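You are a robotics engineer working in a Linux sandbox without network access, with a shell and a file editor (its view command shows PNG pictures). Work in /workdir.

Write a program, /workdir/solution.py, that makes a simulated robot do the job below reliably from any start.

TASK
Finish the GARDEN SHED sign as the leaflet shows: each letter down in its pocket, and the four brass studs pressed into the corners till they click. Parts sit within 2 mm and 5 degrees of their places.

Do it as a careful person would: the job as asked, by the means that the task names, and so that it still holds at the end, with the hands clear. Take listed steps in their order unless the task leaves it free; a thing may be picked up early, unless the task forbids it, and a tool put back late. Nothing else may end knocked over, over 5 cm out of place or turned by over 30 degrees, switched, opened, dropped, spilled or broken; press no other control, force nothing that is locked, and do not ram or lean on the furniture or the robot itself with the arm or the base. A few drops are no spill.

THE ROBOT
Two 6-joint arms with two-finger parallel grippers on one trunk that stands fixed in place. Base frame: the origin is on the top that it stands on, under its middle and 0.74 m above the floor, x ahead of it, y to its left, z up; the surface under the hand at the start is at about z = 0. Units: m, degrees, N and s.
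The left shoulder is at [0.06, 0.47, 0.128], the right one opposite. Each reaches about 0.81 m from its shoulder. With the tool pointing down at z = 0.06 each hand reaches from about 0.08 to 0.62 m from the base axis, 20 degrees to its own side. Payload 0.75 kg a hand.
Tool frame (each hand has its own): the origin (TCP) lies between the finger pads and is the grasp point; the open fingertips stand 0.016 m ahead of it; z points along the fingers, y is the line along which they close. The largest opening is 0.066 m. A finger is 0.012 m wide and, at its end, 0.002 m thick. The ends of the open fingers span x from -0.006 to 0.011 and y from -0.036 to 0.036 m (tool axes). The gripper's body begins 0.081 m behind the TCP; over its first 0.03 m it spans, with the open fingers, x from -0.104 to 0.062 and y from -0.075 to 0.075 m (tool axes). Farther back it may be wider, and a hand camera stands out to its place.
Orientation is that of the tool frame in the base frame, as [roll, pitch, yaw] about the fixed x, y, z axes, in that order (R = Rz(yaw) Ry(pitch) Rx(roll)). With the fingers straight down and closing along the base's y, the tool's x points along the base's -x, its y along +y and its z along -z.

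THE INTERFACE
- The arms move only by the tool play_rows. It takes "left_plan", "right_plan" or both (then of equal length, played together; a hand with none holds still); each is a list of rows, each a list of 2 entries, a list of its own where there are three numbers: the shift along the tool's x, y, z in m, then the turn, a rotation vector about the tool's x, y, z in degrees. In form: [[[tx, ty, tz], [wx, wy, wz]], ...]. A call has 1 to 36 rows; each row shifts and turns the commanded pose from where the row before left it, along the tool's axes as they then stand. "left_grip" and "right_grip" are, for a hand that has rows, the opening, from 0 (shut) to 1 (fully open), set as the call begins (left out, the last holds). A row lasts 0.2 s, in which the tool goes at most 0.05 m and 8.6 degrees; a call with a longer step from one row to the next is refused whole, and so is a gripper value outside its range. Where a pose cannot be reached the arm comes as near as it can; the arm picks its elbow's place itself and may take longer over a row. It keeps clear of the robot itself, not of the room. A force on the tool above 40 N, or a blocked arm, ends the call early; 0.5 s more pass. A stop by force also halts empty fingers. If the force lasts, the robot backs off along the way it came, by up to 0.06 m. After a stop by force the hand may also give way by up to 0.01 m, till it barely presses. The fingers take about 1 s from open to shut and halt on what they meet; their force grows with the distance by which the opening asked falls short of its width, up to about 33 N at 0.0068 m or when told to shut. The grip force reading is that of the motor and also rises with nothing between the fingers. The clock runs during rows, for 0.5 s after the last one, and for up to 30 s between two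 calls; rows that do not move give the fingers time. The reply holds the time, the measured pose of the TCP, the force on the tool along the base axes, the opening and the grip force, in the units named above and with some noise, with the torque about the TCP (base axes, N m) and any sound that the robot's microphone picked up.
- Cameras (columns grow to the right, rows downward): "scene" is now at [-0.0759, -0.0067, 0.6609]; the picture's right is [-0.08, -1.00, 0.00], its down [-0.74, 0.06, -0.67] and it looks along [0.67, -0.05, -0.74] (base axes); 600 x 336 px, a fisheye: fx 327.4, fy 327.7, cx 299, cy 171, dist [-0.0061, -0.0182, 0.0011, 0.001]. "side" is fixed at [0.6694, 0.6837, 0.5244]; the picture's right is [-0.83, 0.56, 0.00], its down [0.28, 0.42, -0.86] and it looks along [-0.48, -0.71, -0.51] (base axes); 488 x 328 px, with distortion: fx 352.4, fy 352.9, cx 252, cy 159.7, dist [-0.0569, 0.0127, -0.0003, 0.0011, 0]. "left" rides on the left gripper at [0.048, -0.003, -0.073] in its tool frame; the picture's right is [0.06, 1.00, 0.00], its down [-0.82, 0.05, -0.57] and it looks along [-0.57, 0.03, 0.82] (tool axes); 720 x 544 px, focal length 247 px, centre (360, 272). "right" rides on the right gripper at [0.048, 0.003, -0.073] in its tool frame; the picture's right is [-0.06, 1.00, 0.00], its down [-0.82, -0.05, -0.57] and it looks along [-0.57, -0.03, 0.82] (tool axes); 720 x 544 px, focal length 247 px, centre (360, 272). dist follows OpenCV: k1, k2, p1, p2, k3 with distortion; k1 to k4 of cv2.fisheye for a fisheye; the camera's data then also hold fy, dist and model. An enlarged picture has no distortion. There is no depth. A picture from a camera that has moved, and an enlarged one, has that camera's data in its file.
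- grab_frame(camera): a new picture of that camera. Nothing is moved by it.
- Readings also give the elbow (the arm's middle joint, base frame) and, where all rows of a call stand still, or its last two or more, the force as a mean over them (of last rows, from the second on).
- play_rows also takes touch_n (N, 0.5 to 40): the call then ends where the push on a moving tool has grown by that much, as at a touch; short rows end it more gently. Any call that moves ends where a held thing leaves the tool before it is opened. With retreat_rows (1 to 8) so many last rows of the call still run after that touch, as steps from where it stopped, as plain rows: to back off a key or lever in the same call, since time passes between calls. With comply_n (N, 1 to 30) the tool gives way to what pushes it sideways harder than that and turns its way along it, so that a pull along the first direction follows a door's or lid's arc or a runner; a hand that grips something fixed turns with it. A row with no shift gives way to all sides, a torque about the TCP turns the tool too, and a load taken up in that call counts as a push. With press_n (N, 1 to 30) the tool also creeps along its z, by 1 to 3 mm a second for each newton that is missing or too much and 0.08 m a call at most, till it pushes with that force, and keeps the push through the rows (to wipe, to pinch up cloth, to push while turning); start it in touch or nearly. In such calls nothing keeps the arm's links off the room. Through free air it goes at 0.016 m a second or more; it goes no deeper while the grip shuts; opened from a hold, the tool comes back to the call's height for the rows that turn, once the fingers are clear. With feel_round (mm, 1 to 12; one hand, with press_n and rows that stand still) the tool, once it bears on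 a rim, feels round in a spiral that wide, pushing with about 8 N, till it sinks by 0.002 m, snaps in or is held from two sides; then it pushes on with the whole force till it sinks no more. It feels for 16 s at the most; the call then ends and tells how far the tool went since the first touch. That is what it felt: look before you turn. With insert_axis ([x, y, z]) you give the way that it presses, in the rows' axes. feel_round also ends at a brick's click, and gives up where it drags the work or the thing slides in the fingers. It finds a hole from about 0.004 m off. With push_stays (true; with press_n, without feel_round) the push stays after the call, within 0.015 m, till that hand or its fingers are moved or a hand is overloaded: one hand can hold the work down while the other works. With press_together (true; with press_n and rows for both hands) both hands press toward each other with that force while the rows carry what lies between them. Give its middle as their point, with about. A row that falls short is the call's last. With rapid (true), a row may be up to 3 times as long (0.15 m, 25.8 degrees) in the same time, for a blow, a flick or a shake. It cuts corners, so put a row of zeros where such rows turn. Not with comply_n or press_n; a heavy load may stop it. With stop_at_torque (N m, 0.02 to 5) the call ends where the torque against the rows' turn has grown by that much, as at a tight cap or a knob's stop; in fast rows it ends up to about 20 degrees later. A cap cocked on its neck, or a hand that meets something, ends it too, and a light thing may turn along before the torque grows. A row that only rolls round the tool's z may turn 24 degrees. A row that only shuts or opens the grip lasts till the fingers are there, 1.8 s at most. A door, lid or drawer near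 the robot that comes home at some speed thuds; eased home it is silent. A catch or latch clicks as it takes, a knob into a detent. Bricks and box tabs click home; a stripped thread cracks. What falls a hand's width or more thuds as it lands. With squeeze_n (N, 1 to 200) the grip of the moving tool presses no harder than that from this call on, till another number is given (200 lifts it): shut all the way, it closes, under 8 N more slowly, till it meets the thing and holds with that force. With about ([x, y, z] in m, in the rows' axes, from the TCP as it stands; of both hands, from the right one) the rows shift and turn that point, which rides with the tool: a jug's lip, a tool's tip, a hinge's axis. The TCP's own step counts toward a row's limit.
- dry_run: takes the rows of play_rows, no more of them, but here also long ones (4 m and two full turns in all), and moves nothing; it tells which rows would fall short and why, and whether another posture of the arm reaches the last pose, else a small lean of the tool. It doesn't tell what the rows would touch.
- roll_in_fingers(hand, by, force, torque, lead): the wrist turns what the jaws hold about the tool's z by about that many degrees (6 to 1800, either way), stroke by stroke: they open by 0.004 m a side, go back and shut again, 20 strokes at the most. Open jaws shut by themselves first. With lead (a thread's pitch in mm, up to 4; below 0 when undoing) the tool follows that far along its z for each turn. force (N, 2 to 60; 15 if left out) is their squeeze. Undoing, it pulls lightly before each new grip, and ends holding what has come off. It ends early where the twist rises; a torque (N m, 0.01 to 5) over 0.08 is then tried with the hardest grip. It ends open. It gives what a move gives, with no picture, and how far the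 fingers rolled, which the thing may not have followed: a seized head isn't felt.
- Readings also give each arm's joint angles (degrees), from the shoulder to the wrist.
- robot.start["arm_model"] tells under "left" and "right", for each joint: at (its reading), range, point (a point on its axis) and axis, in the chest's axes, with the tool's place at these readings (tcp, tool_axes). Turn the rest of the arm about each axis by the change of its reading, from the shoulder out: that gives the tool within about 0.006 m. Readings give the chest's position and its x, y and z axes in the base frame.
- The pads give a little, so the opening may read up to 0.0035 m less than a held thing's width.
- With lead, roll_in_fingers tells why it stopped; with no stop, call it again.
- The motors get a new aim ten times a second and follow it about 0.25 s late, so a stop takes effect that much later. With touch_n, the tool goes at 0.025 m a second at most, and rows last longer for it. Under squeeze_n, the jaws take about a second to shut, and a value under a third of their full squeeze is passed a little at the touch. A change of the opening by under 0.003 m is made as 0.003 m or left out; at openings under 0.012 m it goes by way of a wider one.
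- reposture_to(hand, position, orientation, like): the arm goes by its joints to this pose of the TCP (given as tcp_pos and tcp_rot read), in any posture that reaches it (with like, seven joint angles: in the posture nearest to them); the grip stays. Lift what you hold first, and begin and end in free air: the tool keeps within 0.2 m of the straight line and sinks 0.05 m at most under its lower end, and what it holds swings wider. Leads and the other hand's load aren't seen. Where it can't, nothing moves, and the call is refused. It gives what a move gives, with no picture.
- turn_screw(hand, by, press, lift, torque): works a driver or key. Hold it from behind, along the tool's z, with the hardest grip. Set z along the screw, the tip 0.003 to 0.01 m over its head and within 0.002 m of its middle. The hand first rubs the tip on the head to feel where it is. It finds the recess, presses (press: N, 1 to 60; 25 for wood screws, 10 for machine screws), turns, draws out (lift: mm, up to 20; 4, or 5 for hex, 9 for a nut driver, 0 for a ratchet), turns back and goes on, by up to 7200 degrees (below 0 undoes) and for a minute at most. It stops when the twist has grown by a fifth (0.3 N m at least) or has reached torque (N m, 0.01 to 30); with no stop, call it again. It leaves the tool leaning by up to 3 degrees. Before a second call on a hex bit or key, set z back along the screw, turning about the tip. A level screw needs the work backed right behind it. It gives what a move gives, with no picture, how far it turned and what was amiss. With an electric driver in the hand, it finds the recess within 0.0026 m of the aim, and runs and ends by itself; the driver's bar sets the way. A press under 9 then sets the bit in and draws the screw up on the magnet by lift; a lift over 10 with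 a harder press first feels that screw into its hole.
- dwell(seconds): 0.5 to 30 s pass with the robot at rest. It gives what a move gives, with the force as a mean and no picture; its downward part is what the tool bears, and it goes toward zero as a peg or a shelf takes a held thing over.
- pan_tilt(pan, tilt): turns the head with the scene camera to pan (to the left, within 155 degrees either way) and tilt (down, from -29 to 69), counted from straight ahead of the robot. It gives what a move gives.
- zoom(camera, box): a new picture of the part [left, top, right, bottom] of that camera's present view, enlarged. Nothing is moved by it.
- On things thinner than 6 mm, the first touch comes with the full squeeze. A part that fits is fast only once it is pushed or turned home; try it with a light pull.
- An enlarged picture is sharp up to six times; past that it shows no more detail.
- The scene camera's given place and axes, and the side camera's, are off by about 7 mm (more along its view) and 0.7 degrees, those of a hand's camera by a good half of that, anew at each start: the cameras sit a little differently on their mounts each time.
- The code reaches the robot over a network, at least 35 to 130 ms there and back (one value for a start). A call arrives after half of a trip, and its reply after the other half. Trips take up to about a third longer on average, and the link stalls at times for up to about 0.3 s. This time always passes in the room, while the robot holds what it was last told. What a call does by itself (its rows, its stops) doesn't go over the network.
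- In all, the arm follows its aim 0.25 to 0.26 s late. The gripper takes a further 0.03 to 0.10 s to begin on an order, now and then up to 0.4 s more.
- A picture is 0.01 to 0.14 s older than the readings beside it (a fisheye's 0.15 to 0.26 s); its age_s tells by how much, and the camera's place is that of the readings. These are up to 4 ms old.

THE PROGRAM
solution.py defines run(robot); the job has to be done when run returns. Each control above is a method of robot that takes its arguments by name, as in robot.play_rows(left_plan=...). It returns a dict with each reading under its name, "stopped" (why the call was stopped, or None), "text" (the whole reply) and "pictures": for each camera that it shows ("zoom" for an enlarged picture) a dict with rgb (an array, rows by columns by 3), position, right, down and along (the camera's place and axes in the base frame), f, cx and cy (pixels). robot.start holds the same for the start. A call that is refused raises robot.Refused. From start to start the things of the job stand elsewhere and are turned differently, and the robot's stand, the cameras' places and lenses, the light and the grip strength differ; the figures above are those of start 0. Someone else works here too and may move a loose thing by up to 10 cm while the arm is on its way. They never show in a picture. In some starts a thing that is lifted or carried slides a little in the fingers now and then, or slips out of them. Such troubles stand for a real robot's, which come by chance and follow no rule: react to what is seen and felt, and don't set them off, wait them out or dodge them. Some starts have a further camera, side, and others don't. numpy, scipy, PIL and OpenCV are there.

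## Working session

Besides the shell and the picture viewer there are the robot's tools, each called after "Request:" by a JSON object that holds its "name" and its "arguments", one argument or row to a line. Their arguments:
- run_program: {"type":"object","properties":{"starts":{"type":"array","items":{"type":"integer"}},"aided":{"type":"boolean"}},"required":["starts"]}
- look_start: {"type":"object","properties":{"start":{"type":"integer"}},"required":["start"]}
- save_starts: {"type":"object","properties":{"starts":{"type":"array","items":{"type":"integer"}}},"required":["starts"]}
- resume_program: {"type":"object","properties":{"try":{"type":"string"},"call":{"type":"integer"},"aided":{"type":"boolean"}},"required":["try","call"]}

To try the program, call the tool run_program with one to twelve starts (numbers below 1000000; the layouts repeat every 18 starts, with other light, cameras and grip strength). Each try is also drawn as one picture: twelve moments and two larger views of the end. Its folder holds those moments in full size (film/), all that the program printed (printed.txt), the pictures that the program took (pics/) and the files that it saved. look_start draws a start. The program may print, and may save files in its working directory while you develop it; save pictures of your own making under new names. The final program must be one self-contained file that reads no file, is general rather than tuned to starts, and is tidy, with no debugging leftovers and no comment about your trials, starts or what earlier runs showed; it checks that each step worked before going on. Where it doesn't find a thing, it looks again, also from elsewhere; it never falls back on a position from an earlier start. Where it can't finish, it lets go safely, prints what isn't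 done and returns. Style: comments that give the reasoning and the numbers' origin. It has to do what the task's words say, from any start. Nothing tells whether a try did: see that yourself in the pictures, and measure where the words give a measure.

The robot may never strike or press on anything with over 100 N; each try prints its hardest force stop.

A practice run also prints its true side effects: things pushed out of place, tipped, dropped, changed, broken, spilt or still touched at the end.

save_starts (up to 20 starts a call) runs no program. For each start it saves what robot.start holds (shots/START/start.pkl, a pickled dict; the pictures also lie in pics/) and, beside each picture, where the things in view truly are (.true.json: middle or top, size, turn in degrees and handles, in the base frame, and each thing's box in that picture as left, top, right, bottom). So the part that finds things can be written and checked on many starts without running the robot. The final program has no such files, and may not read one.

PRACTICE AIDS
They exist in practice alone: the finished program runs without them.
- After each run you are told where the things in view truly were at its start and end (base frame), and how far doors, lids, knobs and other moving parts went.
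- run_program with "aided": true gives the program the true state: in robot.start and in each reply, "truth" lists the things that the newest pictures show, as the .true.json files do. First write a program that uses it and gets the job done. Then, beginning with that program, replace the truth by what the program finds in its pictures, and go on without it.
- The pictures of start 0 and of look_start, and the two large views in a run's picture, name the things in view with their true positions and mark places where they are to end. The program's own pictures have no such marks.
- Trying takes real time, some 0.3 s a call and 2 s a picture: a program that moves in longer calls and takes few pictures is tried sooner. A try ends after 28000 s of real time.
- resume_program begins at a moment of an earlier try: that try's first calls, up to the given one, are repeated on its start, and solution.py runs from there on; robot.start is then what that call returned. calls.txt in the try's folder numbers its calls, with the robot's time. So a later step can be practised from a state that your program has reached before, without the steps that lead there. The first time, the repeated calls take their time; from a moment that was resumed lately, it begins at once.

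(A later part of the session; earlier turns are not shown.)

```bash
cd /workdir && cat tools/a5.py && cat tools/truth.py && python tools/truth.py 0 2 | head -80
```

```text
import sys;sys.path.insert(0,'tools')
from xlib import *
from scipy.optimize import least_squares
OUT={
'A':[[(0,0),(9,0),(9,13),(25,13),(25,0),(34,0),(34,36),(24,46),(10,46),(0,36)],[(9,22),(9,33),(13,37),(21,37),(25,33),(25,22)]],
'D':[[(0,0),(24,0),(34,10),(34,36),(24,46),(0,46)],[(9,9),(9,37),(21,37),(25,33),(25,13),(21,9)]],
'E':[[(0,0),(34,0),(34,9),(9,9),(9,18.5),(27,18.5),(27,27.5),(9,27.5),(9,37),(34,37),(34,46),(0,46)]],
'N':[[(0,0),(9,0),(9,29),(25,0),(34,0),(34,46),(25,46),(25,17),(9,46),(0,46)]],
'R':[[(0,0),(9,0),(9,17),(16,17),(24,0),(34,0),(26,18),(34,24),(34,39),(27,46),(0,46)],[(9,26),(9,37),(25,37),(25,26)]],
'G':[[(7,0),(27,0),(34,7),(34,25),(17,25),(17,17),(25,17),(25,9),(9,9),(9,37),(34,37),(34,42),(30,46),(7,46),(0,39),(0,7)]],
'H':[[(0,0),(9,0),(9,18.5),(25,18.5),(25,0),(34,0),(34,46),(25,46),(25,27.5),(9,27.5),(9,46),(0,46)]],
'S':[[(4,0),(27,0),(34,7),(34,22),(28.5,27.5),(9,27.5),(9,37),(34,37),(34,42),(30,46),(7,46),(0,39),(0,24),(5.5,18.5),(25,18.5),(25,9),(0,9),(0,4)]]}
# samples: (kind, group id, point, normal) with parameters
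names=['pitch','y1','y2','c','ga','gb','H','hx','hy0','hy1','hr']
x0=np.array([42.5,119,47,0.5,4,6,166,149,19,147,4.])
def model(x):
    pitch,y1,y2,c,ga,gb,H,hx,hy0,hy1,hr=x
    P=[];N=[];K=[];G=[]
    def seg(a,b,off,kind,g,n=None):
        a=np.array(a,float);b=np.array(b,float);d=b-a;l=np.linalg.norm(d);d/=l;nn=np.array([d[1],-d[0]])
        for s in (np.arange(n)+.5)/n:
            P.append(a+d*(1+s*(l-2))+nn*off);N.append(nn*(1 if kind!='g-' else -1));K.append(kind[0]);G.append(g)
    for w,y in (('GARDEN',y1),('SHED',y2)):
        for i,ch in enumerate(w):
            o=np.array([(i-(len(w)-1)/2)*pitch-17,y-23])
            for li,lp in enumerate(OUT[ch]):
                for j,(a,b) in enumerate(zip(lp,lp[1:]+lp[:1])):
                    seg(o+a,o+b,c,'p',(w,i,ch,li,j),max(2,int(np.linalg.norm(np.subtract(a,b))/2)))
    for j,(a,b) in enumerate((((-160,0),(160,0)),((168,8),(168,H-8)),((160,H),(95,H)),((-95,H),(-160,H)),((-168,H-8),(-168,8)))):
        seg(a,b,-ga,'g',('gold out',j),40);seg(a,b,-gb,'g-',('gold in',j),40);seg(a,b,0,'o',('outer',j),40)
    for j,cc in enumerate(((-hx,hy0),(hx,hy0),(hx,hy1),(-hx,hy1))):
        for a in np.arange(24)*np.pi/12:
            n=np.array([np.cos(a),np.sin(a)]);P.append(cc+hr*n);N.append(n);K.append('p');G.append(('hole',j))
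    return np.array(P),np.array(N),np.array(K),G
def proj(p,T,P):
    v=np.c_[P,np.zeros(len(P))]@T[:3,:3].T+T[:3,3]
    return p['f']*v[:,:2]/np.maximum(v[:,2:],1)+[p['cx'],p['cy']]
def measure(p,T,M,reach):
    P,N,K,G=M
    im=p['rgb'].astype(np.float32)
    uv=proj(p,T,P);t=proj(p,T,P+0.1*np.c_[-N[:,1],N[:,0]])-uv;t/=np.linalg.norm(t,axis=1)[:,None]+1e-9
    n=np.c_[t[:,1],-t[:,0]];n*=np.sign(((proj(p,T,P+0.1*N)-uv)*n).sum(1))[:,None]
    s=np.arange(-reach-3,reach+3.01,0.5)
    Q=(uv[:,None]+s[None,:,None]*n[:,None]).astype(np.float32)
    val=cv2.remap(im,Q[...,0],Q[...,1],cv2.INTER_CUBIC)
    ch=(val[...,0]-val[...,1])/(val[...,0]+val[...,1]+10)
    ch2=(val[...,1]-val[...,2])/(val[...,2]+val[...,1]+10)
    sig=np.where((K=='o')[:,None],ch2-ch,ch)
    g=sig[:,4:-8]-sig[:,8:-4]
    g=g*np.exp(-0.5*(s[6:-6]/reach)**2)
    i=g.argmax(1)+6;r=np.arange(len(P))
    a=val[r,i-4];b=val[r,i+4];d=a-b
    w=np.stack([val[r,i+k] for k in range(-4,5)],1)
    fr=((w-b[:,None])*d[:,None]).sum(2)/((d*d).sum(1)[:,None]+1e-6)
    off=s[i]-2+(fr.sum(1)-0.5)*0.5
    ok=(g.max(1)>0.06)&(uv[:,0]>reach+4)&(uv[:,0]<716-reach)&(uv[:,1]>reach+4)&(uv[:,1]<540-reach)&(a.sum(1)>50)&(b[:,1]>35)&(np.abs(off-s[i])<1.2)
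    return uv+off[:,None]*n,n,ok
def mkT(x):
    T=np.eye(4);T[:3,:3]=Rot.from_rotvec(x[:3]).as_matrix();T[:3,3]=x[3:];return T
groups=[]
L=pickle.load(open('runs/004_start1/log.pkl','rb'));P=[l['pic'] for l in L if l['tag']=='pl']
for i in range(3): groups.append((P[i*6:i*6+6],[345,-57],18))
L=pickle.load(open('runs/003_start0/log.pkl','rb'));P=[l['pic'] for l in L]
for i in range(6): groups.append((P[i*2:i*2+2],[390,-55],-90))
x=x0.copy();M=model(x);X=[];X0=[]
for ps,c,yaw in groups:
    p=ps[0];C=np.array([p['right'],p['down'],p['along']]);R=C@Rz(yaw);t=C@(np.r_[c,27]+Rz(yaw)@[0,-94,0]-p['position']*1000)
    v0=np.r_[Rot.from_matrix(R).as_rotvec(),t];X0.append(v0);best=None
    for d in [(a,b) for a in (-10,-5,0,5,10) for b in(-10,-5,0,5,10)]:
        v=v0+np.r_[0,0,0,d,0]
        for reach in (10,8,6,4,3,2):
            q,n,ok=measure(p,mkT(v),M,reach)
            v=least_squares(lambda v:((proj(p,mkT(v),M[0][ok])-q[ok])*n[ok]).sum(1),v,loss='cauchy',f_scale=reach/4,max_nfev=6,x_scale=[.01]*3+[1]*3).x
        if best is None or ok.sum()>best[0]: best=(ok.sum(),v)
    X.append(best[1]);print(best[0],end=' ')
X=np.array(X)
J=np.stack([model(x0+np.eye(len(x0))[i])[0]-M[0] for i in range(len(x0))],-1);P0=M[0]
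for reach in (5,4,3,3):
    M=model(x);obs=[(gi,p)+measure(p,mkT(X[gi]),M,reach) for gi,(ps,_,_) in enumerate(groups) for p in ps]
    def res(z):
        PP=P0+J@(z[:len(x0)]-x0);XX=z[len(x0):].reshape(-1,6)
        return np.concatenate([((proj(p,mkT(XX[gi]),PP[ok])-q[ok])*n[ok]).sum(1) for gi,p,q,n,ok in obs])
    r=least_squares(res,np.r_[x,X.ravel()],loss='cauchy',f_scale=0.5,x_scale='jac',max_nfev=15)
    x=r.x[:len(x0)];X=r.x[len(x0):].reshape(-1,6)
    print(dict(zip(names,x.round(2).tolist())),np.median(np.abs(r.fun)))
# residual by edge in mm (zoomed pictures only)
M=model(x);acc={}
for gi,(ps,_,_) in enumerate(groups):
    for p in ps[1:]:
        T=mkT(X[gi]);q,n,ok=measure(p,T,M,7);u=proj(p,T,M[0]);k=((proj(p,T,M[0]+0.1*M[1])-u)*n).sum(1)/0.1
        e=((q-u)*n).sum(1)/k
        for i in np.nonzero(ok)[0]: acc.setdefault(M[3][i],[]).append(e[i])
for g,e in acc.items():
    if abs(np.median(e))>0.1 or len(g)==2: print(g,len(e),np.median(e).round(2))
for v,v0,(ps,c,yaw) in zip(X,X0,groups):
    E=np.linalg.inv(mkT(v));E0=np.linalg.inv(mkT(v0));W=Rz(yaw)
    print('cam err',(W@(E[:3,3]-E0[:3,3])).round(1),np.degrees(Rot.from_matrix(W@E[:3,:3]@E0[:3,:3].T@W.T).as_rotvec()).round(2))
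pickle.dump((x,X),open('v/plq.pkl','wb'))
out=[]
for gi in (0,8):
    p=groups[gi][0][0];T=mkT(X[gi]);K=np.array([[p['f'],0,p['cx']],[0,p['f'],p['cy']],[0,0,1]])
    H=K@T[:3][:,[0,1,3]]@np.array([[.25,0,-180],[0,-.25,200],[0,0,1]])
    im=cv2.warpPerspective(p['rgb'][:,:,::-1],H,(1440,840),flags=cv2.INTER_CUBIC|cv2.WARP_INVERSE_MAP)
    for a in M[0]: cv2.circle(im,(int((a[0]+180)*4+.5),int((200-a[1])*4+.5)),1,(0,0,255),-1)
    out.append(im)
cv2.imwrite('v/a.png',np.vstack(out))
import json,glob,sys
def truth(s):
    out=[]
    for f in sorted(glob.glob(f'/workdir/shots/{s}/pics/*.true.json')):
        for t in json.load(open(f))['things']:
            t={k:v for k,v in t.items() if k!='box'}
            if t not in out: out.append(t)
    return out
if __name__=='__main__':
    for s in sys.argv[1:]:
        print('== start',s)
        for t in sorted(truth(s),key=lambda t:t['name']):
            print('  %-18s'%t['name'],t.get('centre'),'yaw',t.get('yaw'),'tilt',t.get('tilt'),t.get('foot_top_z'), t.get('size') if 'cut' not in t['name'] and 'stud' not in t['name'] else '', {k:v for k,v in t.items() if k not in('name','centre','yaw','tilt','foot_top_z','size')} or '')
== start 0
  brass corner stud  [0.455, 0.326, 0.009] yaw -179.0 tilt 90 [-0.003, 0.021]  
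  brass corner stud  [0.425, 0.126, 0.009] yaw 171.0 tilt 180 [0.0, 0.019]  
  brass corner stud  [0.48, -0.3, 0.02] yaw -90.0 tilt 0 [0.011, 0.029]  
  brass corner stud  [0.471, -0.229, 0.009] yaw 28.0 tilt 180 [0.0, 0.019]  
  cut a letter       [0.503, 0.186, 0.026] yaw 51.0 tilt 0 [0.017, 0.035]  
  cut d letter       [0.265, -0.276, 0.026] yaw 81.0 tilt 0 [0.017, 0.035]  
  cut d letter       [0.382, 0.193, 0.026] yaw -92.0 tilt 0 [0.017, 0.035]  
  cut e letter       [0.344, 0.26, 0.026] yaw -112.0 tilt 0 [0.017, 0.035]  
  cut e letter       [0.294, -0.431, 0.019] yaw 164.0 tilt 31 [0.0, 0.039]  
  cut g letter       [0.398, -0.289, 0.026] yaw 163.0 tilt 0 [0.017, 0.035]  
  cut h letter       [0.518, -0.387, 0.023] yaw 116.0 tilt 34 [-0.001, 0.046]  
  cut n letter       [0.24, 0.2, 0.018] yaw 166.0 tilt 44 [0.0, 0.036]  
  cut r letter       [0.258, 0.298, 0.026] yaw -117.0 tilt 0 [0.017, 0.035]  
  cut s letter       [0.288, -0.352, 0.026] yaw -121.0 tilt 0 [0.017, 0.035]  
  letter board       [0.38, 0.23, 0.009] yaw -90.0 tilt 0 [0.0, 0.017] [0.16, 0.26, 0.017] 
  shed plaque        [0.39, -0.055, 0.014] yaw -90.0 tilt 0 [0.0, 0.027] [0.336, 0.188, 0.027] 
== start 2
  brass corner stud  [0.489, 0.359, 0.009] yaw -172.0 tilt 90 [-0.003, 0.021]  
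  brass corner stud  [0.48, 0.19, 0.02] yaw -90.0 tilt 0 [0.011, 0.029]  
  brass corner stud  [0.48, -0.3, 0.02] yaw -90.0 tilt 0 [0.011, 0.029]  
  brass corner stud  [0.542, -0.263, 0.009] yaw -69.0 tilt 180 [0.0, 0.019]  
  cut a letter       [0.339, 0.294, 0.026] yaw 176.0 tilt 0 [0.017, 0.035]  
  cut d letter       [0.429, -0.291, 0.026] yaw -148.0 tilt 0 [0.017, 0.035]  
  cut d letter       [0.432, 0.23, 0.026] yaw -104.0 tilt 0 [0.017, 0.035]  
  cut e letter       [0.261, 0.235, 0.026] yaw -61.0 tilt 0 [0.017, 0.035]  
  cut e letter       [0.466, -0.364, 0.026] yaw 65.0 tilt 0 [0.017, 0.035]  
  cut g letter       [0.497, -0.434, 0.017] yaw 90.0 tilt 40 [0.0, 0.035]  
  cut h letter       [0.297, -0.238, 0.017] yaw -67.0 tilt 90 [0.0, 0.034]  
  cut n letter       [0.244, 0.143, 0.021] yaw -43.0 tilt 38 [0.0, 0.042]  
  cut r letter       [0.269, 0.318, 0.022] yaw -41.0 tilt 33 [-0.001, 0.045]  
  cut s letter       [0.285, -0.403, 0.026] yaw -124.0 tilt 0 [0.017, 0.035]  
  letter board       [0.38, 0.23, 0.009] yaw -90.0 tilt 0 [0.0, 0.017] [0.16, 0.26, 0.017] 
  shed plaque        [0.36, -0.101, 0.014] yaw 5.0 tilt 0 [0.0, 0.027] [0.336, 0.188, 0.027] 
```

View /workdir/start0/pics/000_scene.png

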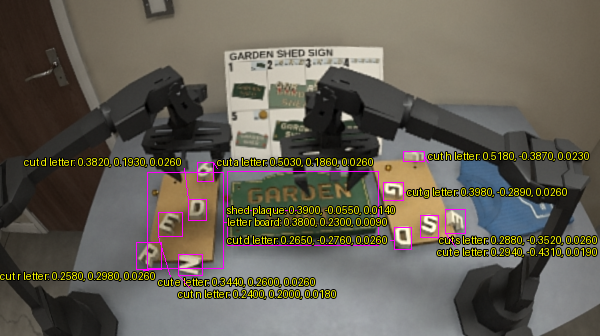

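Request:
{"name": "run_program", "arguments": {
  "starts": [27,28,29,30,31,32,33,34,35],
  "aided": true
}}

```text
start 27: the program ran to its end; ended at 36 s after 30 calls; force stops 0; side effects: none; picture: runs/007_start27/film.png
truly, at the start (base frame, m): shed plaque middle [0.418, -0.061, 0.014], turned -92.0 degrees; cut g letter middle [0.47, -0.432, 0.018], turned -90.0 degrees; cut a letter middle [0.362, 0.276, 0.026], turned -105.0 degrees; cut r letter middle [0.282, 0.28, 0.026], turned -88.0 degrees; cut d letter middle [0.362, -0.32, 0.026], turned -90.0 degrees; cut e letter middle [0.382, 0.16, 0.026], turned -19.0 degrees; cut n letter middle [0.253, 0.221, 0.026], turned 65.0 degrees; cut s letter middle [0.499, -0.28, 0.026], turned 165.0 degrees; cut h letter middle [0.373, -0.418, 0.026], turned 56.0 degrees; cut e letter middle [0.28, -0.402, 0.026], turned 39.0 degrees; cut d letter middle [0.424, 0.261, 0.026], turned 176.0 degrees; brass corner stud middle [0.556, 0.283, 0.009], turned -93.0 degrees; brass corner stud middle [0.489, 0.117, 0.009], turned -79.0 degrees; brass corner stud middle [0.254, -0.251, 0.009], turned -92.0 degrees; brass corner stud middle [0.48, -0.38, 0.02], turned -90.0 degrees; letter board middle [0.375, 0.235, 0.009], turned -93.0 degrees
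truly, at the end (base frame, m): shed plaque middle [0.418, -0.061, 0.014], turned -92.0 degrees; cut g letter middle [0.47, -0.432, 0.018], turned -90.0 degrees; cut a letter middle [0.362, 0.276, 0.026], turned -105.0 degrees; cut r letter middle [0.282, 0.28, 0.026], turned -88.0 degrees; cut d letter middle [0.362, -0.32, 0.026], turned -90.0 degrees; cut e letter middle [0.382, 0.16, 0.026], turned -19.0 degrees; cut n letter middle [0.253, 0.221, 0.026], turned 65.0 degrees; cut s letter middle [0.499, -0.28, 0.026], turned 165.0 degrees; cut h letter middle [0.373, -0.418, 0.026], turned 56.0 degrees; cut e letter middle [0.28, -0.402, 0.026], turned 39.0 degrees; cut d letter middle [0.424, 0.261, 0.026], turned 176.0 degrees; brass corner stud middle [0.556, 0.283, 0.009], turned -93.0 degrees; brass corner stud middle [0.489, 0.117, 0.009], turned -79.0 degrees; brass corner stud middle [0.254, -0.251, 0.009], turned -92.0 degrees; brass corner stud middle [0.48, -0.38, 0.02], turned -90.0 degrees; blue t-shirt middle [0.36, -0.707, 0.011], its own corners (two of the hem, then the upper outer ends) [[0.315, -0.55, 0.009], [0.407, -0.549, 0.01], [0.46, -0.652, 0.01], [0.259, -0.652, 0.01]], the middle of its top edge [0.36, -0.524, 0.002], 29% lying open
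t 10.139241218566895
t 38.41972827911377

start 28: the program ran to its end; ended at 29 s after 28 calls; force stops 0; side effects: none; picture: runs/007_start28/film.png
truly, at the start (base frame, m): shed plaque middle [0.317, 0.035, 0.014], turned -98.0 degrees; cut g letter middle [0.47, -0.297, 0.026], turned -2.0 degrees; cut a letter middle [0.365, 0.37, 0.026], turned -102.0 degrees; cut r letter middle [0.298, 0.402, 0.026], turned -91.0 degrees; cut d letter middle [0.384, -0.219, 0.026], turned -14.0 degrees; cut e letter middle [0.447, 0.259, 0.026], turned 74.0 degrees; cut n letter middle [0.263, 0.333, 0.026], turned 83.0 degrees; cut s letter middle [0.293, -0.236, 0.026], turned 99.0 degrees; cut h letter middle [0.37, -0.28, 0.026], turned -79.0 degrees; cut e letter middle [0.294, -0.32, 0.026], turned -38.0 degrees; cut d letter middle [0.366, 0.252, 0.026], turned -66.0 degrees; brass corner stud middle [0.556, 0.396, 0.009], turned -92.0 degrees; brass corner stud middle [0.463, 0.46, 0.009], turned -2.0 degrees; brass corner stud middle [0.48, -0.2, 0.02], turned -90.0 degrees; brass corner stud middle [0.559, -0.181, 0.009], turned 88.0 degrees; blue t-shirt middle [0.36, -0.607, 0.011], its own corners (two of the hem, then the upper outer ends) [[0.315, -0.45, 0.009], [0.407, -0.449, 0.01], [0.46, -0.552, 0.01], [0.259, -0.552, 0.01]], the middle of its top edge [0.36, -0.424, 0.002], 29% lying open
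truly, at the end (base frame, m): shed plaque middle [0.317, 0.035, 0.014], turned -98.0 degrees; cut g letter middle [0.47, -0.297, 0.026], turned -2.0 degrees; cut a letter middle [0.365, 0.37, 0.026], turned -102.0 degrees; cut r letter middle [0.298, 0.402, 0.026], turned -91.0 degrees; cut d letter middle [0.384, -0.219, 0.026], turned -14.0 degrees; cut e letter middle [0.447, 0.259, 0.026], turned 74.0 degrees; cut n letter middle [0.263, 0.333, 0.026], turned 83.0 degrees; cut s letter middle [0.293, -0.236, 0.026], turned 99.0 degrees; cut h letter middle [0.37, -0.28, 0.026], turned -79.0 degrees; cut e letter middle [0.294, -0.32, 0.026], turned -38.0 degrees; cut d letter middle [0.366, 0.252, 0.026], turned -66.0 degrees; brass corner stud middle [0.556, 0.396, 0.009], turned -92.0 degrees; brass corner stud middle [0.463, 0.46, 0.009], turned -2.0 degrees; brass corner stud middle [0.48, -0.2, 0.02], turned -90.0 degrees; brass corner stud middle [0.559, -0.181, 0.009], turned 88.0 degrees; blue t-shirt middle [0.36, -0.607, 0.011], its own corners (two of the hem, then the upper outer ends) [[0.315, -0.45, 0.009], [0.407, -0.449, 0.01], [0.46, -0.552, 0.01], [0.259, -0.552, 0.01]], the middle of its top edge [0.36, -0.424, 0.002], 29% lying open
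t 8.156676054000854
t 32.737565755844116

start 29: the program ran to its end; ended at 36 s after 32 calls; force stops 0; side effects: none; picture: runs/007_start29/film.png
truly, at the start (base frame, m): shed plaque middle [0.39, -0.055, 0.014], turned -90.0 degrees; cut g letter middle [0.521, -0.365, 0.02], turned -92.0 degrees; cut a letter middle [0.277, 0.319, 0.022], turned -129.0 degrees; cut r letter middle [0.368, 0.207, 0.026], turned -167.0 degrees; cut d letter middle [0.431, -0.263, 0.026], turned 90.0 degrees; cut e letter middle [0.431, 0.163, 0.026], turned -10.0 degrees; cut n letter middle [0.267, 0.213, 0.026], turned -176.0 degrees; cut s letter middle [0.295, -0.314, 0.026], turned -43.0 degrees; cut h letter middle [0.39, -0.345, 0.026], turned 19.0 degrees; cut e letter middle [0.29, -0.38, 0.026], turned -94.0 degrees; cut d letter middle [0.438, 0.288, 0.026], turned -43.0 degrees; brass corner stud middle [0.38, 0.126, 0.009], turned -170.0 degrees; brass corner stud middle [0.541, 0.173, 0.009], turned -115.0 degrees; brass corner stud middle [0.48, -0.3, 0.02], turned -90.0 degrees; brass corner stud middle [0.421, -0.452, 0.009], turned 36.0 degrees; letter board middle [0.38, 0.23, 0.009], turned -90.0 degrees
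truly, at the end (base frame, m): shed plaque middle [0.39, -0.055, 0.014], turned -90.0 degrees; cut g letter middle [0.521, -0.365, 0.02], turned -92.0 degrees; cut a letter middle [0.277, 0.319, 0.022], turned -129.0 degrees; cut r letter middle [0.368, 0.207, 0.026], turned -167.0 degrees; cut d letter middle [0.431, -0.263, 0.026], turned 90.0 degrees; cut e letter middle [0.431, 0.163, 0.026], turned -10.0 degrees; cut n letter middle [0.267, 0.213, 0.026], turned -176.0 degrees; cut s letter middle [0.295, -0.314, 0.026], turned -43.0 degrees; cut h letter middle [0.39, -0.345, 0.026], turned 19.0 degrees; cut e letter middle [0.29, -0.38, 0.026], turned -94.0 degrees; cut d letter middle [0.438, 0.288, 0.026], turned -43.0 degrees; brass corner stud middle [0.38, 0.126, 0.009], turned -170.0 degrees; brass corner stud middle [0.541, 0.173, 0.009], turned -115.0 degrees; brass corner stud middle [0.48, -0.3, 0.02], turned -90.0 degrees; brass corner stud middle [0.421, -0.452, 0.009], turned 36.0 degrees; blue t-shirt middle [0.36, -0.707, 0.011], its own corners (two of the hem, then the upper outer ends) [[0.314, -0.55, 0.009], [0.406, -0.55, 0.01], [0.46, -0.652, 0.01], [0.259, -0.652, 0.01]], the middle of its top edge [0.36, -0.524, 0.002], 29% lying open
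t 9.9811532497406
t 38.811161518096924

start 30: the program ran to its end; ended at 34 s after 30 calls; force stops 0; side effects: none; picture: runs/007_start30/film.png
truly, at the start (base frame, m): shed plaque middle [0.336, -0.091, 0.014], turned 173.0 degrees; cut g letter middle [0.355, -0.236, 0.017], turned 145.0 degrees; cut a letter middle [0.393, 0.307, 0.026], turned -141.0 degrees; cut r letter middle [0.283, 0.299, 0.026], turned 162.0 degrees; cut d letter middle [0.432, -0.34, 0.026], turned -96.0 degrees; cut e letter middle [0.425, 0.185, 0.026], turned 124.0 degrees; cut n letter middle [0.276, 0.197, 0.026], turned -36.0 degrees; cut s letter middle [0.262, -0.28, 0.026], turned 52.0 degrees; cut h letter middle [0.299, -0.406, 0.026], turned -131.0 degrees; cut e letter middle [0.372, -0.31, 0.026], turned 1.0 degrees; cut d letter middle [0.471, 0.259, 0.026], turned 6.0 degrees; brass corner stud middle [0.487, 0.358, 0.009], turned -1.0 degrees; brass corner stud middle [0.285, 0.14, 0.009], turned 38.0 degrees; brass corner stud middle [0.48, -0.3, 0.02], turned -90.0 degrees; brass corner stud middle [0.542, -0.406, 0.009], turned -29.0 degrees; letter board middle [0.38, 0.23, 0.009], turned -90.0 degrees
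truly, at the end (base frame, m): shed plaque middle [0.336, -0.091, 0.014], turned 173.0 degrees; cut g letter middle [0.355, -0.236, 0.017], turned 145.0 degrees; cut a letter middle [0.393, 0.307, 0.026], turned -141.0 degrees; cut r letter middle [0.283, 0.299, 0.026], turned 162.0 degrees; cut d letter middle [0.432, -0.34, 0.026], turned -96.0 degrees; cut e letter middle [0.425, 0.185, 0.026], turned 124.0 degrees; cut n letter middle [0.276, 0.197, 0.026], turned -36.0 degrees; cut s letter middle [0.262, -0.28, 0.026], turned 52.0 degrees; cut h letter middle [0.299, -0.406, 0.026], turned -131.0 degrees; cut e letter middle [0.372, -0.31, 0.026], turned 1.0 degrees; cut d letter middle [0.471, 0.259, 0.026], turned 6.0 degrees; brass corner stud middle [0.487, 0.358, 0.009], turned -1.0 degrees; brass corner stud middle [0.285, 0.14, 0.009], turned 38.0 degrees; brass corner stud middle [0.48, -0.3, 0.02], turned -90.0 degrees; brass corner stud middle [0.542, -0.406, 0.009], turned -29.0 degrees; blue t-shirt middle [0.36, -0.707, 0.011], its own corners (two of the hem, then the upper outer ends) [[0.314, -0.55, 0.009], [0.406, -0.55, 0.01], [0.46, -0.652, 0.01], [0.259, -0.652, 0.01]], the middle of its top edge [0.36, -0.524, 0.002], 29% lying open
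t 10.130866765975952
t 39.603354930877686

start 31: the program ran to its end; ended at 40 s after 34 calls; force stops 0; side effects: none; picture: runs/007_start31/film.png
truly, at the start (base frame, m): shed plaque middle [0.39, -0.055, 0.014], turned -90.0 degrees; cut g letter middle [0.28, -0.398, 0.026], turned 129.0 degrees; cut a letter middle [0.357, 0.33, 0.017], turned 66.0 degrees; cut r letter middle [0.474, 0.324, 0.018], turned 78.0 degrees; cut d letter middle [0.432, -0.304, 0.026], turned -124.0 degrees; cut e letter middle [0.37, 0.19, 0.026], turned -76.0 degrees; cut n letter middle [0.301, 0.183, 0.026], turned 30.0 degrees; cut s letter middle [0.521, -0.417, 0.018], turned -44.0 degrees; cut h letter middle [0.264, -0.306, 0.026], turned 7.0 degrees; cut e letter middle [0.368, -0.418, 0.026], turned -115.0 degrees; cut d letter middle [0.447, 0.173, 0.026], turned 11.0 degrees; brass corner stud middle [0.48, 0.27, 0.02], turned -90.0 degrees; brass corner stud middle [0.497, 0.101, 0.009], turned 0.0 degrees; brass corner stud middle [0.4, -0.251, 0.009], turned -145.0 degrees; brass corner stud middle [0.519, -0.28, 0.009], turned 48.0 degrees; letter board middle [0.38, 0.23, 0.009], turned -90.0 degrees
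truly, at the end (base frame, m): shed plaque middle [0.39, -0.055, 0.014], turned -90.0 degrees; cut g letter middle [0.28, -0.398, 0.026], turned 129.0 degrees; cut a letter middle [0.357, 0.33, 0.017], turned 66.0 degrees; cut r letter middle [0.474, 0.324, 0.018], turned 78.0 degrees; cut d letter middle [0.432, -0.304, 0.026], turned -124.0 degrees; cut e letter middle [0.37, 0.19, 0.026], turned -76.0 degrees; cut n letter middle [0.301, 0.183, 0.026], turned 30.0 degrees; cut s letter middle [0.521, -0.417, 0.018], turned -44.0 degrees; cut h letter middle [0.264, -0.306, 0.026], turned 7.0 degrees; cut e letter middle [0.368, -0.418, 0.026], turned -115.0 degrees; cut d letter middle [0.447, 0.173, 0.026], turned 11.0 degrees; brass corner stud middle [0.48, 0.27, 0.02], turned -90.0 degrees; brass corner stud middle [0.497, 0.101, 0.009], turned 0.0 degrees; brass corner stud middle [0.4, -0.251, 0.009], turned -145.0 degrees; brass corner stud middle [0.519, -0.28, 0.009], turned 48.0 degrees; blue t-shirt middle [0.36, -0.707, 0.011], its own corners (two of the hem, then the upper outer ends) [[0.315, -0.55, 0.009], [0.407, -0.549, 0.01], [0.46, -0.652, 0.01], [0.259, -0.652, 0.01]], the middle of its top edge [0.36, -0.524, 0.002], 29% lying open
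t 11.349284410476685
t 44.60551691055298

start 32: the program ran to its end; ended at 35 s after 30 calls; force stops 0; side effects: none; picture: runs/007_start32/film.png
truly, at the start (base frame, m): shed plaque middle [0.357, -0.094, 0.014], turned 171.0 degrees; cut g letter middle [0.341, -0.274, 0.026], turned -59.0 degrees; cut a letter middle [0.407, 0.227, 0.026], turned 103.0 degrees; cut r letter middle [0.295, 0.312, 0.026], turned 65.0 degrees; cut d letter middle [0.443, -0.304, 0.026], turned -16.0 degrees; cut e letter middle [0.369, 0.157, 0.026], turned -89.0 degrees; cut n letter middle [0.269, 0.169, 0.026], turned -43.0 degrees; cut s letter middle [0.273, -0.251, 0.022], turned 39.0 degrees; cut h letter middle [0.382, -0.415, 0.026], turned -130.0 degrees; cut e letter middle [0.29, -0.38, 0.026], turned -94.0 degrees; cut d letter middle [0.458, 0.289, 0.026], turned -109.0 degrees; brass corner stud middle [0.549, 0.232, 0.009], turned 17.0 degrees; brass corner stud middle [0.485, 0.193, 0.02], turned -90.0 degrees; brass corner stud middle [0.518, -0.251, 0.009], turned -75.0 degrees; brass corner stud middle [0.405, -0.25, 0.009], turned -121.0 degrees; letter board middle [0.385, 0.234, 0.009], turned -90.0 degrees
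truly, at the end (base frame, m): shed plaque middle [0.357, -0.094, 0.014], turned 171.0 degrees; cut g letter middle [0.341, -0.274, 0.026], turned -59.0 degrees; cut a letter middle [0.407, 0.227, 0.026], turned 103.0 degrees; cut r letter middle [0.295, 0.312, 0.026], turned 65.0 degrees; cut d letter middle [0.443, -0.304, 0.026], turned -16.0 degrees; cut e letter middle [0.369, 0.157, 0.026], turned -89.0 degrees; cut n letter middle [0.269, 0.169, 0.026], turned -43.0 degrees; cut s letter middle [0.273, -0.251, 0.022], turned 39.0 degrees; cut h letter middle [0.382, -0.415, 0.026], turned -130.0 degrees; cut e letter middle [0.29, -0.38, 0.026], turned -94.0 degrees; cut d letter middle [0.458, 0.289, 0.026], turned -109.0 degrees; brass corner stud middle [0.549, 0.232, 0.009], turned 17.0 degrees; brass corner stud middle [0.485, 0.193, 0.02], turned -90.0 degrees; brass corner stud middle [0.518, -0.251, 0.009], turned -75.0 degrees; brass corner stud middle [0.405, -0.25, 0.009], turned -121.0 degrees; blue t-shirt middle [0.36, -0.707, 0.011], its own corners (two of the hem, then the upper outer ends) [[0.315, -0.55, 0.009], [0.407, -0.549, 0.01], [0.46, -0.652, 0.01], [0.259, -0.652, 0.01]], the middle of its top edge [0.36, -0.524, 0.002], 29% lying open
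t 10.673436164855957
t 39.95036172866821

start 33: the program ran to its end; ended at 32 s after 32 calls; force stops 0; side effects: none; picture: runs/007_start33/film.png
truly, at the start (base frame, m): shed plaque middle [0.309, 0.037, 0.014], turned -25.0 degrees; cut g letter middle [0.365, -0.2, 0.026], turned -82.0 degrees; cut a letter middle [0.319, 0.367, 0.026], turned -87.0 degrees; cut r letter middle [0.226, 0.332, 0.017], turned -104.0 degrees; cut d letter middle [0.432, -0.24, 0.026], turned -96.0 degrees; cut e letter middle [0.388, 0.364, 0.026], turned 146.0 degrees; cut n letter middle [0.276, 0.254, 0.026], turned -77.0 degrees; cut s letter middle [0.509, -0.148, 0.018], turned 88.0 degrees; cut h letter middle [0.418, -0.31, 0.026], turned -158.0 degrees; cut e letter middle [0.296, -0.314, 0.026], turned 67.0 degrees; cut d letter middle [0.446, 0.296, 0.026], turned -20.0 degrees; brass corner stud middle [0.441, 0.421, 0.008], turned -131.0 degrees; brass corner stud middle [0.542, 0.323, 0.009], turned 165.0 degrees; brass corner stud middle [0.48, -0.2, 0.02], turned -90.0 degrees; brass corner stud middle [0.48, -0.352, 0.009], turned 43.0 degrees; blue t-shirt middle [0.36, -0.607, 0.011], its own corners (two of the hem, then the upper outer ends) [[0.315, -0.45, 0.009], [0.407, -0.449, 0.01], [0.46, -0.552, 0.01], [0.259, -0.552, 0.01]], the middle of its top edge [0.36, -0.424, 0.002], 29% lying open
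truly, at the end (base frame, m): shed plaque middle [0.309, 0.037, 0.014], turned -25.0 degrees; cut g letter middle [0.365, -0.2, 0.026], turned -82.0 degrees; cut a letter middle [0.319, 0.367, 0.026], turned -87.0 degrees; cut r letter middle [0.226, 0.332, 0.017], turned -104.0 degrees; cut d letter middle [0.432, -0.24, 0.026], turned -96.0 degrees; cut e letter middle [0.388, 0.364, 0.026], turned 146.0 degrees; cut n letter middle [0.276, 0.254, 0.026], turned -77.0 degrees; cut s letter middle [0.509, -0.148, 0.018], turned 88.0 degrees; cut h letter middle [0.418, -0.31, 0.026], turned -158.0 degrees; cut e letter middle [0.296, -0.314, 0.026], turned 67.0 degrees; cut d letter middle [0.446, 0.296, 0.026], turned -20.0 degrees; brass corner stud middle [0.441, 0.421, 0.008], turned -131.0 degrees; brass corner stud middle [0.542, 0.323, 0.009], turned 165.0 degrees; brass corner stud middle [0.48, -0.352, 0.009], turned 43.0 degrees; blue t-shirt middle [0.36, -0.607, 0.011], its own corners (two of the hem, then the upper outer ends) [[0.315, -0.45, 0.009], [0.407, -0.449, 0.01], [0.46, -0.552, 0.01], [0.259, -0.552, 0.01]], the middle of its top edge [0.36, -0.424, 0.002], 29% lying open; letter board middle [0.38, 0.33, 0.009], turned -90.0 degrees
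t 8.852196216583252
t 33.96290612220764

start 34: the program ran to its end; ended at 40 s after 34 calls; force stops 0; side effects: none; picture: runs/007_start34/film.png
truly, at the start (base frame, m): shed plaque middle [0.315, -0.083, 0.014], turned 175.0 degrees; cut g letter middle [0.355, -0.236, 0.017], turned -168.0 degrees; cut a letter middle [0.333, 0.322, 0.018], turned 84.0 degrees; cut r letter middle [0.227, 0.25, 0.017], turned -43.0 degrees; cut d letter middle [0.434, -0.339, 0.026], turned -96.0 degrees; cut e letter middle [0.367, 0.245, 0.026], turned -5.0 degrees; cut n letter middle [0.367, 0.18, 0.026], turned 106.0 degrees; cut s letter middle [0.268, -0.279, 0.026], turned 56.0 degrees; cut h letter middle [0.47, -0.28, 0.026], turned 101.0 degrees; cut e letter middle [0.273, -0.351, 0.026], turned 128.0 degrees; cut d letter middle [0.444, 0.27, 0.026], turned 26.0 degrees; brass corner stud middle [0.542, 0.24, 0.009], turned 16.0 degrees; brass corner stud middle [0.478, 0.102, 0.009], turned -172.0 degrees; brass corner stud middle [0.345, -0.475, 0.008], turned -29.0 degrees; letter board middle [0.38, 0.23, 0.009], turned -90.0 degrees; spelling board middle [0.382, -0.338, 0.009], turned -90.0 degrees
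truly, at the end (base frame, m): shed plaque middle [0.315, -0.083, 0.014], turned 175.0 degrees; cut g letter middle [0.355, -0.236, 0.017], turned -168.0 degrees; cut a letter middle [0.333, 0.322, 0.018], turned 84.0 degrees; cut r letter middle [0.227, 0.25, 0.017], turned -43.0 degrees; cut d letter middle [0.434, -0.339, 0.026], turned -96.0 degrees; cut e letter middle [0.367, 0.245, 0.026], turned -5.0 degrees; cut n letter middle [0.367, 0.18, 0.026], turned 106.0 degrees; cut s letter middle [0.268, -0.279, 0.026], turned 56.0 degrees; cut h letter middle [0.47, -0.28, 0.026], turned 101.0 degrees; cut e letter middle [0.273, -0.351, 0.026], turned 128.0 degrees; cut d letter middle [0.444, 0.27, 0.026], turned 26.0 degrees; brass corner stud middle [0.542, 0.24, 0.009], turned 16.0 degrees; brass corner stud middle [0.478, 0.102, 0.009], turned -172.0 degrees; brass corner stud middle [0.345, -0.475, 0.008], turned -29.0 degrees; brass corner stud middle [0.543, -0.425, 0.009], turned -69.0 degrees; blue t-shirt middle [0.36, -0.707, 0.011], its own corners (two of the hem, then the upper outer ends) [[0.315, -0.55, 0.009], [0.407, -0.549, 0.01], [0.46, -0.652, 0.01], [0.259, -0.652, 0.01]], the middle of its top edge [0.36, -0.524, 0.002], 29% lying open
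t 10.269988059997559
t 42.879034757614136

start 35: the program ran to its end; ended at 39 s after 34 calls; force stops 0; side effects: none; picture: runs/007_start35/film.png
truly, at the start (base frame, m): shed plaque middle [0.325, -0.09, 0.014], turned -178.0 degrees; cut g letter middle [0.379, -0.345, 0.026], turned -72.0 degrees; cut a letter middle [0.31, 0.264, 0.026], turned -46.0 degrees; cut r letter middle [0.223, 0.309, 0.017], turned -98.0 degrees; cut d letter middle [0.52, -0.262, 0.019], turned 101.0 degrees; cut e letter middle [0.384, 0.167, 0.026], turned 58.0 degrees; cut n letter middle [0.266, 0.197, 0.026], turned 108.0 degrees; cut s letter middle [0.237, -0.298, 0.018], turned -67.0 degrees; cut h letter middle [0.434, -0.411, 0.026], turned -12.0 degrees; cut e letter middle [0.285, -0.393, 0.026], turned -6.0 degrees; cut d letter middle [0.432, 0.255, 0.026], turned 33.0 degrees; brass corner stud middle [0.513, 0.141, 0.009], turned 29.0 degrees; brass corner stud middle [0.57, 0.285, 0.008], turned 146.0 degrees; brass corner stud middle [0.451, -0.226, 0.009], turned -116.0 degrees; brass corner stud middle [0.48, -0.38, 0.02], turned -90.0 degrees; letter board middle [0.38, 0.23, 0.009], turned -90.0 degrees
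truly, at the end (base frame, m): shed plaque middle [0.325, -0.09, 0.014], turned -178.0 degrees; cut g letter middle [0.379, -0.345, 0.026], turned -72.0 degrees; cut a letter middle [0.31, 0.264, 0.026], turned -46.0 degrees; cut r letter middle [0.223, 0.309, 0.017], turned -98.0 degrees; cut d letter middle [0.52, -0.262, 0.019], turned 101.0 degrees; cut e letter middle [0.384, 0.167, 0.026], turned 58.0 degrees; cut n letter middle [0.266, 0.197, 0.026], turned 108.0 degrees; cut s letter middle [0.237, -0.298, 0.018], turned -67.0 degrees; cut h letter middle [0.434, -0.411, 0.026], turned -12.0 degrees; cut e letter middle [0.285, -0.393, 0.026], turned -6.0 degrees; cut d letter middle [0.432, 0.255, 0.026], turned 33.0 degrees; brass corner stud middle [0.513, 0.141, 0.009], turned 29.0 degrees; brass corner stud middle [0.57, 0.285, 0.008], turned 146.0 degrees; brass corner stud middle [0.451, -0.226, 0.009], turned -116.0 degrees; brass corner stud middle [0.48, -0.38, 0.02], turned -90.0 degrees; blue t-shirt middle [0.36, -0.707, 0.011], its own corners (two of the hem, then the upper outer ends) [[0.314, -0.55, 0.009], [0.406, -0.55, 0.01], [0.46, -0.652, 0.01], [0.259, -0.652, 0.01]], the middle of its top edge [0.36, -0.524, 0.002], 29% lying open
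t 10.737327814102173
t 43.97569489479065
```

```bash
cd /workdir && cat > tools/m1.py <<'E'
import sys,pickle,cv2,numpy as np,glob
def L(s): return pickle.load(open(glob.glob(f'/workdir/runs/00[67]_start{s}/log.pkl')[0],'rb'))
if __name__=='__main__':
    ims=[]
    for s in sys.argv[1:]:
        l=[a for a in L(s) if a['tag']=='scene']
        ims.append(np.hstack([a['pic']['rgb'][:600,:600,::-1] if a['pic']['rgb'].shape[0]>=600 else cv2.copyMakeBorder(a['pic']['rgb'][:,:,::-1],0,600-a['pic']['rgb'].shape[0],0,600-a['pic']['rgb'].shape[1],0) for a in (l[2],l[1],l[4])]))
    cv2.imwrite('v/a.png',np.vstack(ims))
E
python tools/m1.py 20 22
```

```text
(no output)
```

View /workdir/v/a.png

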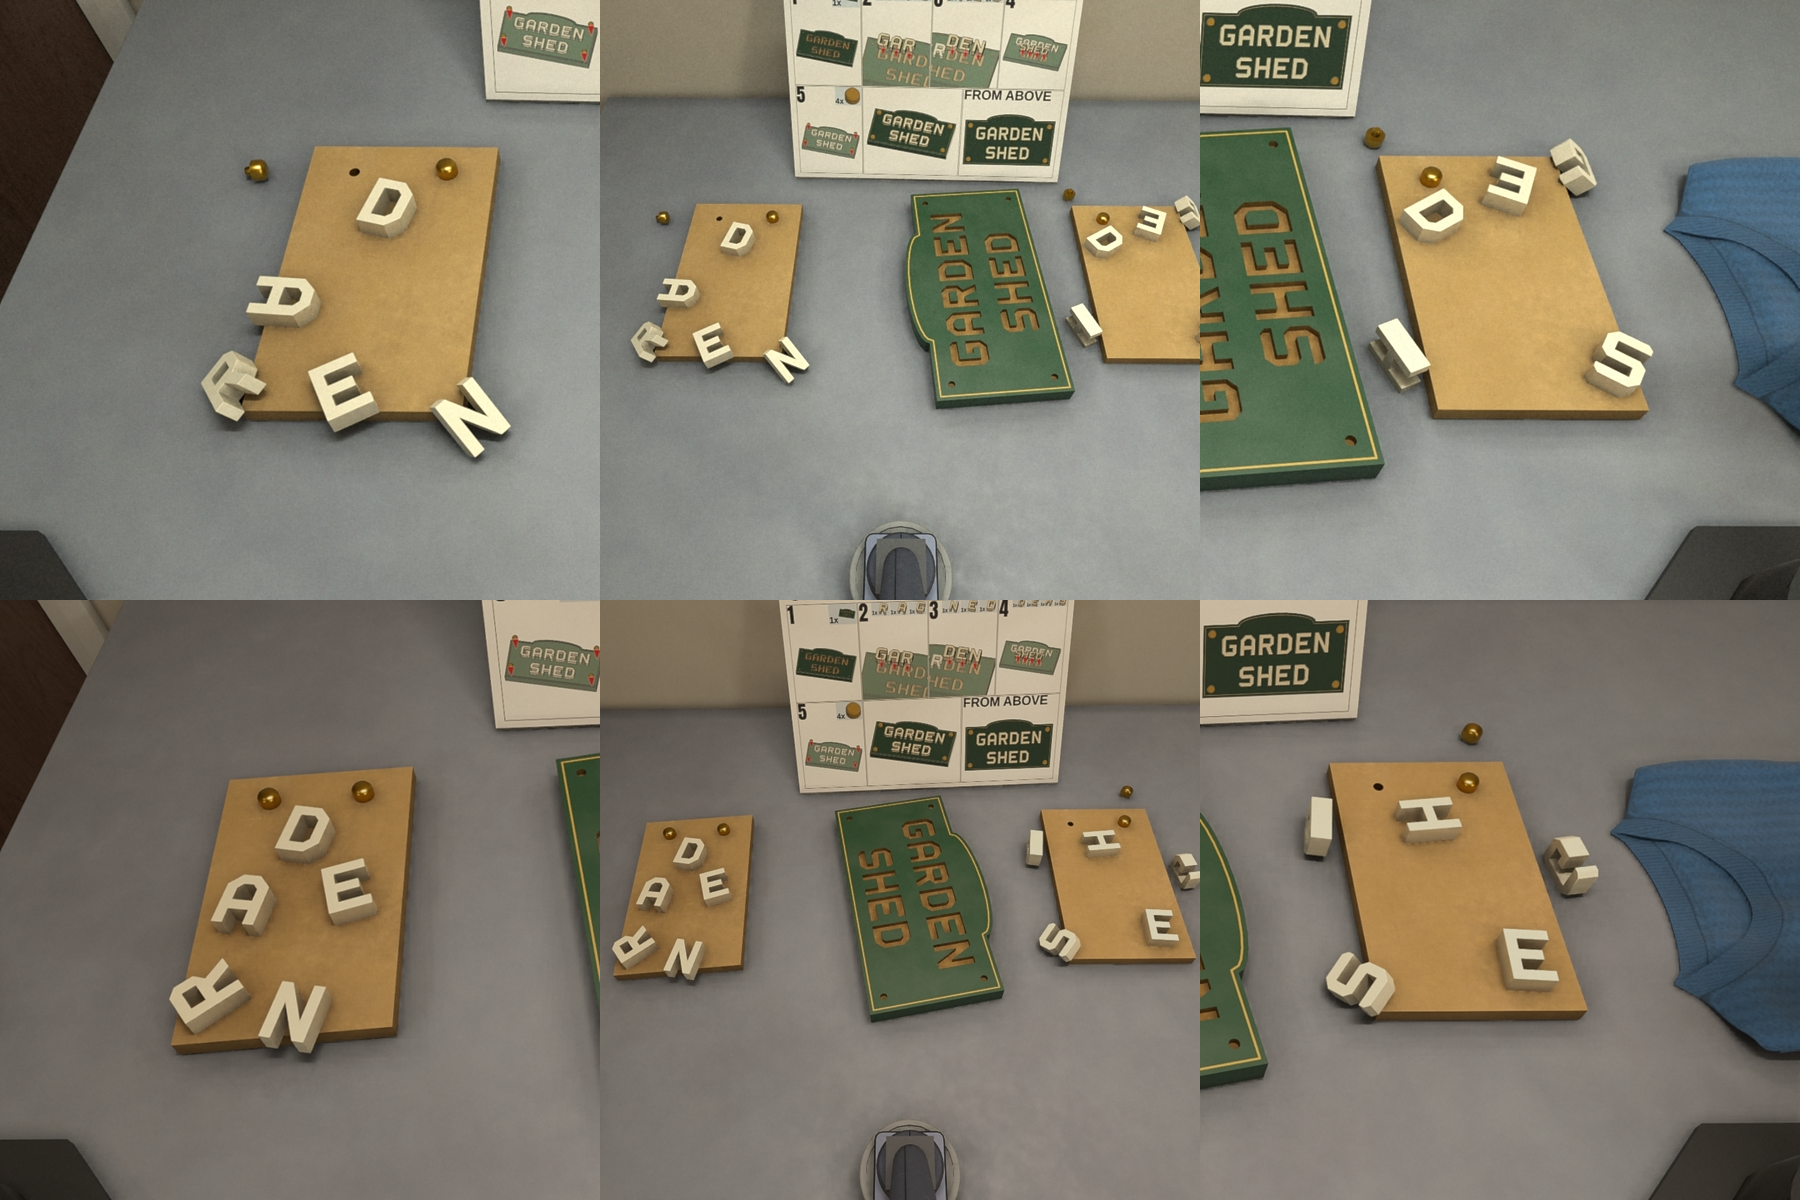

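```bash
cd /workdir && python -c "import mujoco" ; cat > tools/t.py <<'E'
import sys;sys.path.insert(0,'tools')
from m1 import *
l=[a for a in pickle.load(open('runs/005_start0/log.pkl','rb')) if a['tag']=='fing' or str(a['tag']).startswith('fing')]
print([(a['tag'],a['read']['right_opening'],a['pic']['f']) for a in l])
g=lambda im:(255*(im[:,:,::-1]/255.)**0.6).astype(np.uint8)
cv2.imwrite('v/a.png',np.vstack([np.hstack([g(l[i]['pic']['rgb']),g(l[i+1]['pic']['rgb'])]) for i in (2,10)]))
s=pickle.load(open('shots/3/start.pkl','rb'))
print(s['arm_model']['left']); print(s['chest position'],s['chest axes'])
print([pickle.load(open(f'shots/{i}/start.pkl','rb'))['chest position'] for i in range(18)])
E
python tools/t.py
```

```text
[('fing', 0.0, 247.3), ('fing', 0.0, 741.9), ('fing', 0.013, 247.3), ('fing', 0.013, 741.9), ('fing', 0.026, 247.3), ('fing', 0.026, 741.9), ('fing', 0.04, 247.3), ('fing', 0.04, 741.9), ('fing', 0.053, 247.3), ('fing', 0.053, 741.9), ('fing', 0.066, 247.3), ('fing', 0.066, 741.9)]
{'at': [29.39, 2.4, 0.0, 83.11, 0.15, 95.08, 29.45], 'range': [[-175.0, 175.0], [-104.0, 70.0], [0.0, 0.0], [2.0, 178.0], [-175.0, 175.0], [-105.0, 126.0], [-175.0, 175.0]], 'point': [[0.06, 0.47, -0.048], [0.06, 0.47, 0.0], [0.06, 0.47, 0.0], [0.1228, 0.4346, 0.2973], [0.2965, 0.3368, 0.3129], [0.3834, 0.2878, 0.3208], [0.3823, 0.2881, 0.216]], 'axis': [[0.0, 0.0, -1.0], [0.4908, 0.8713, 0.0], [0.0, 0.0, 0.0], [0.4908, 0.8713, 0.0], [-0.8686, 0.4893, -0.0783], [0.491, 0.8712, -0.0026], [0.0102, -0.0027, 0.9999]], 'slides': [False, False, False, False, False, False, False], 'tcp': [0.3814, 0.2884, 0.121], 'tool_axes': [[-1.0, -0.0015, 0.0094], [-0.0015, 1.0, 0.0028], [-0.0094, 0.0027, -1.0]]}
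[-0.0001, -0.0, 0.1279] [[1.0, 0.0, 0.0], [0.0, 1.0, 0.0], [0.0, 0.0, 1.0]]
[[-0.0002, 0.0002, 0.1279], [-0.0, -0.0002, 0.1278], [-0.0, -0.0001, 0.1281], [-0.0001, -0.0, 0.1279], [-0.0002, -0.0002, 0.1281], [-0.0, -0.0, 0.128], [0.0001, 0.0001, 0.1277], [-0.0001, -0.0001, 0.128], [-0.0002, -0.0, 0.128], [0.0, 0.0, 0.128], [-0.0001, -0.0001, 0.1279], [-0.0, -0.0, 0.128], [0.0002, 0.0001, 0.1282], [0.0, 0.0, 0.128], [0.0, -0.0001, 0.1279], [0.0001, -0.0002, 0.1278], [-0.0, 0.0002, 0.1282], [0.0, 0.0001, 0.1282]]
```

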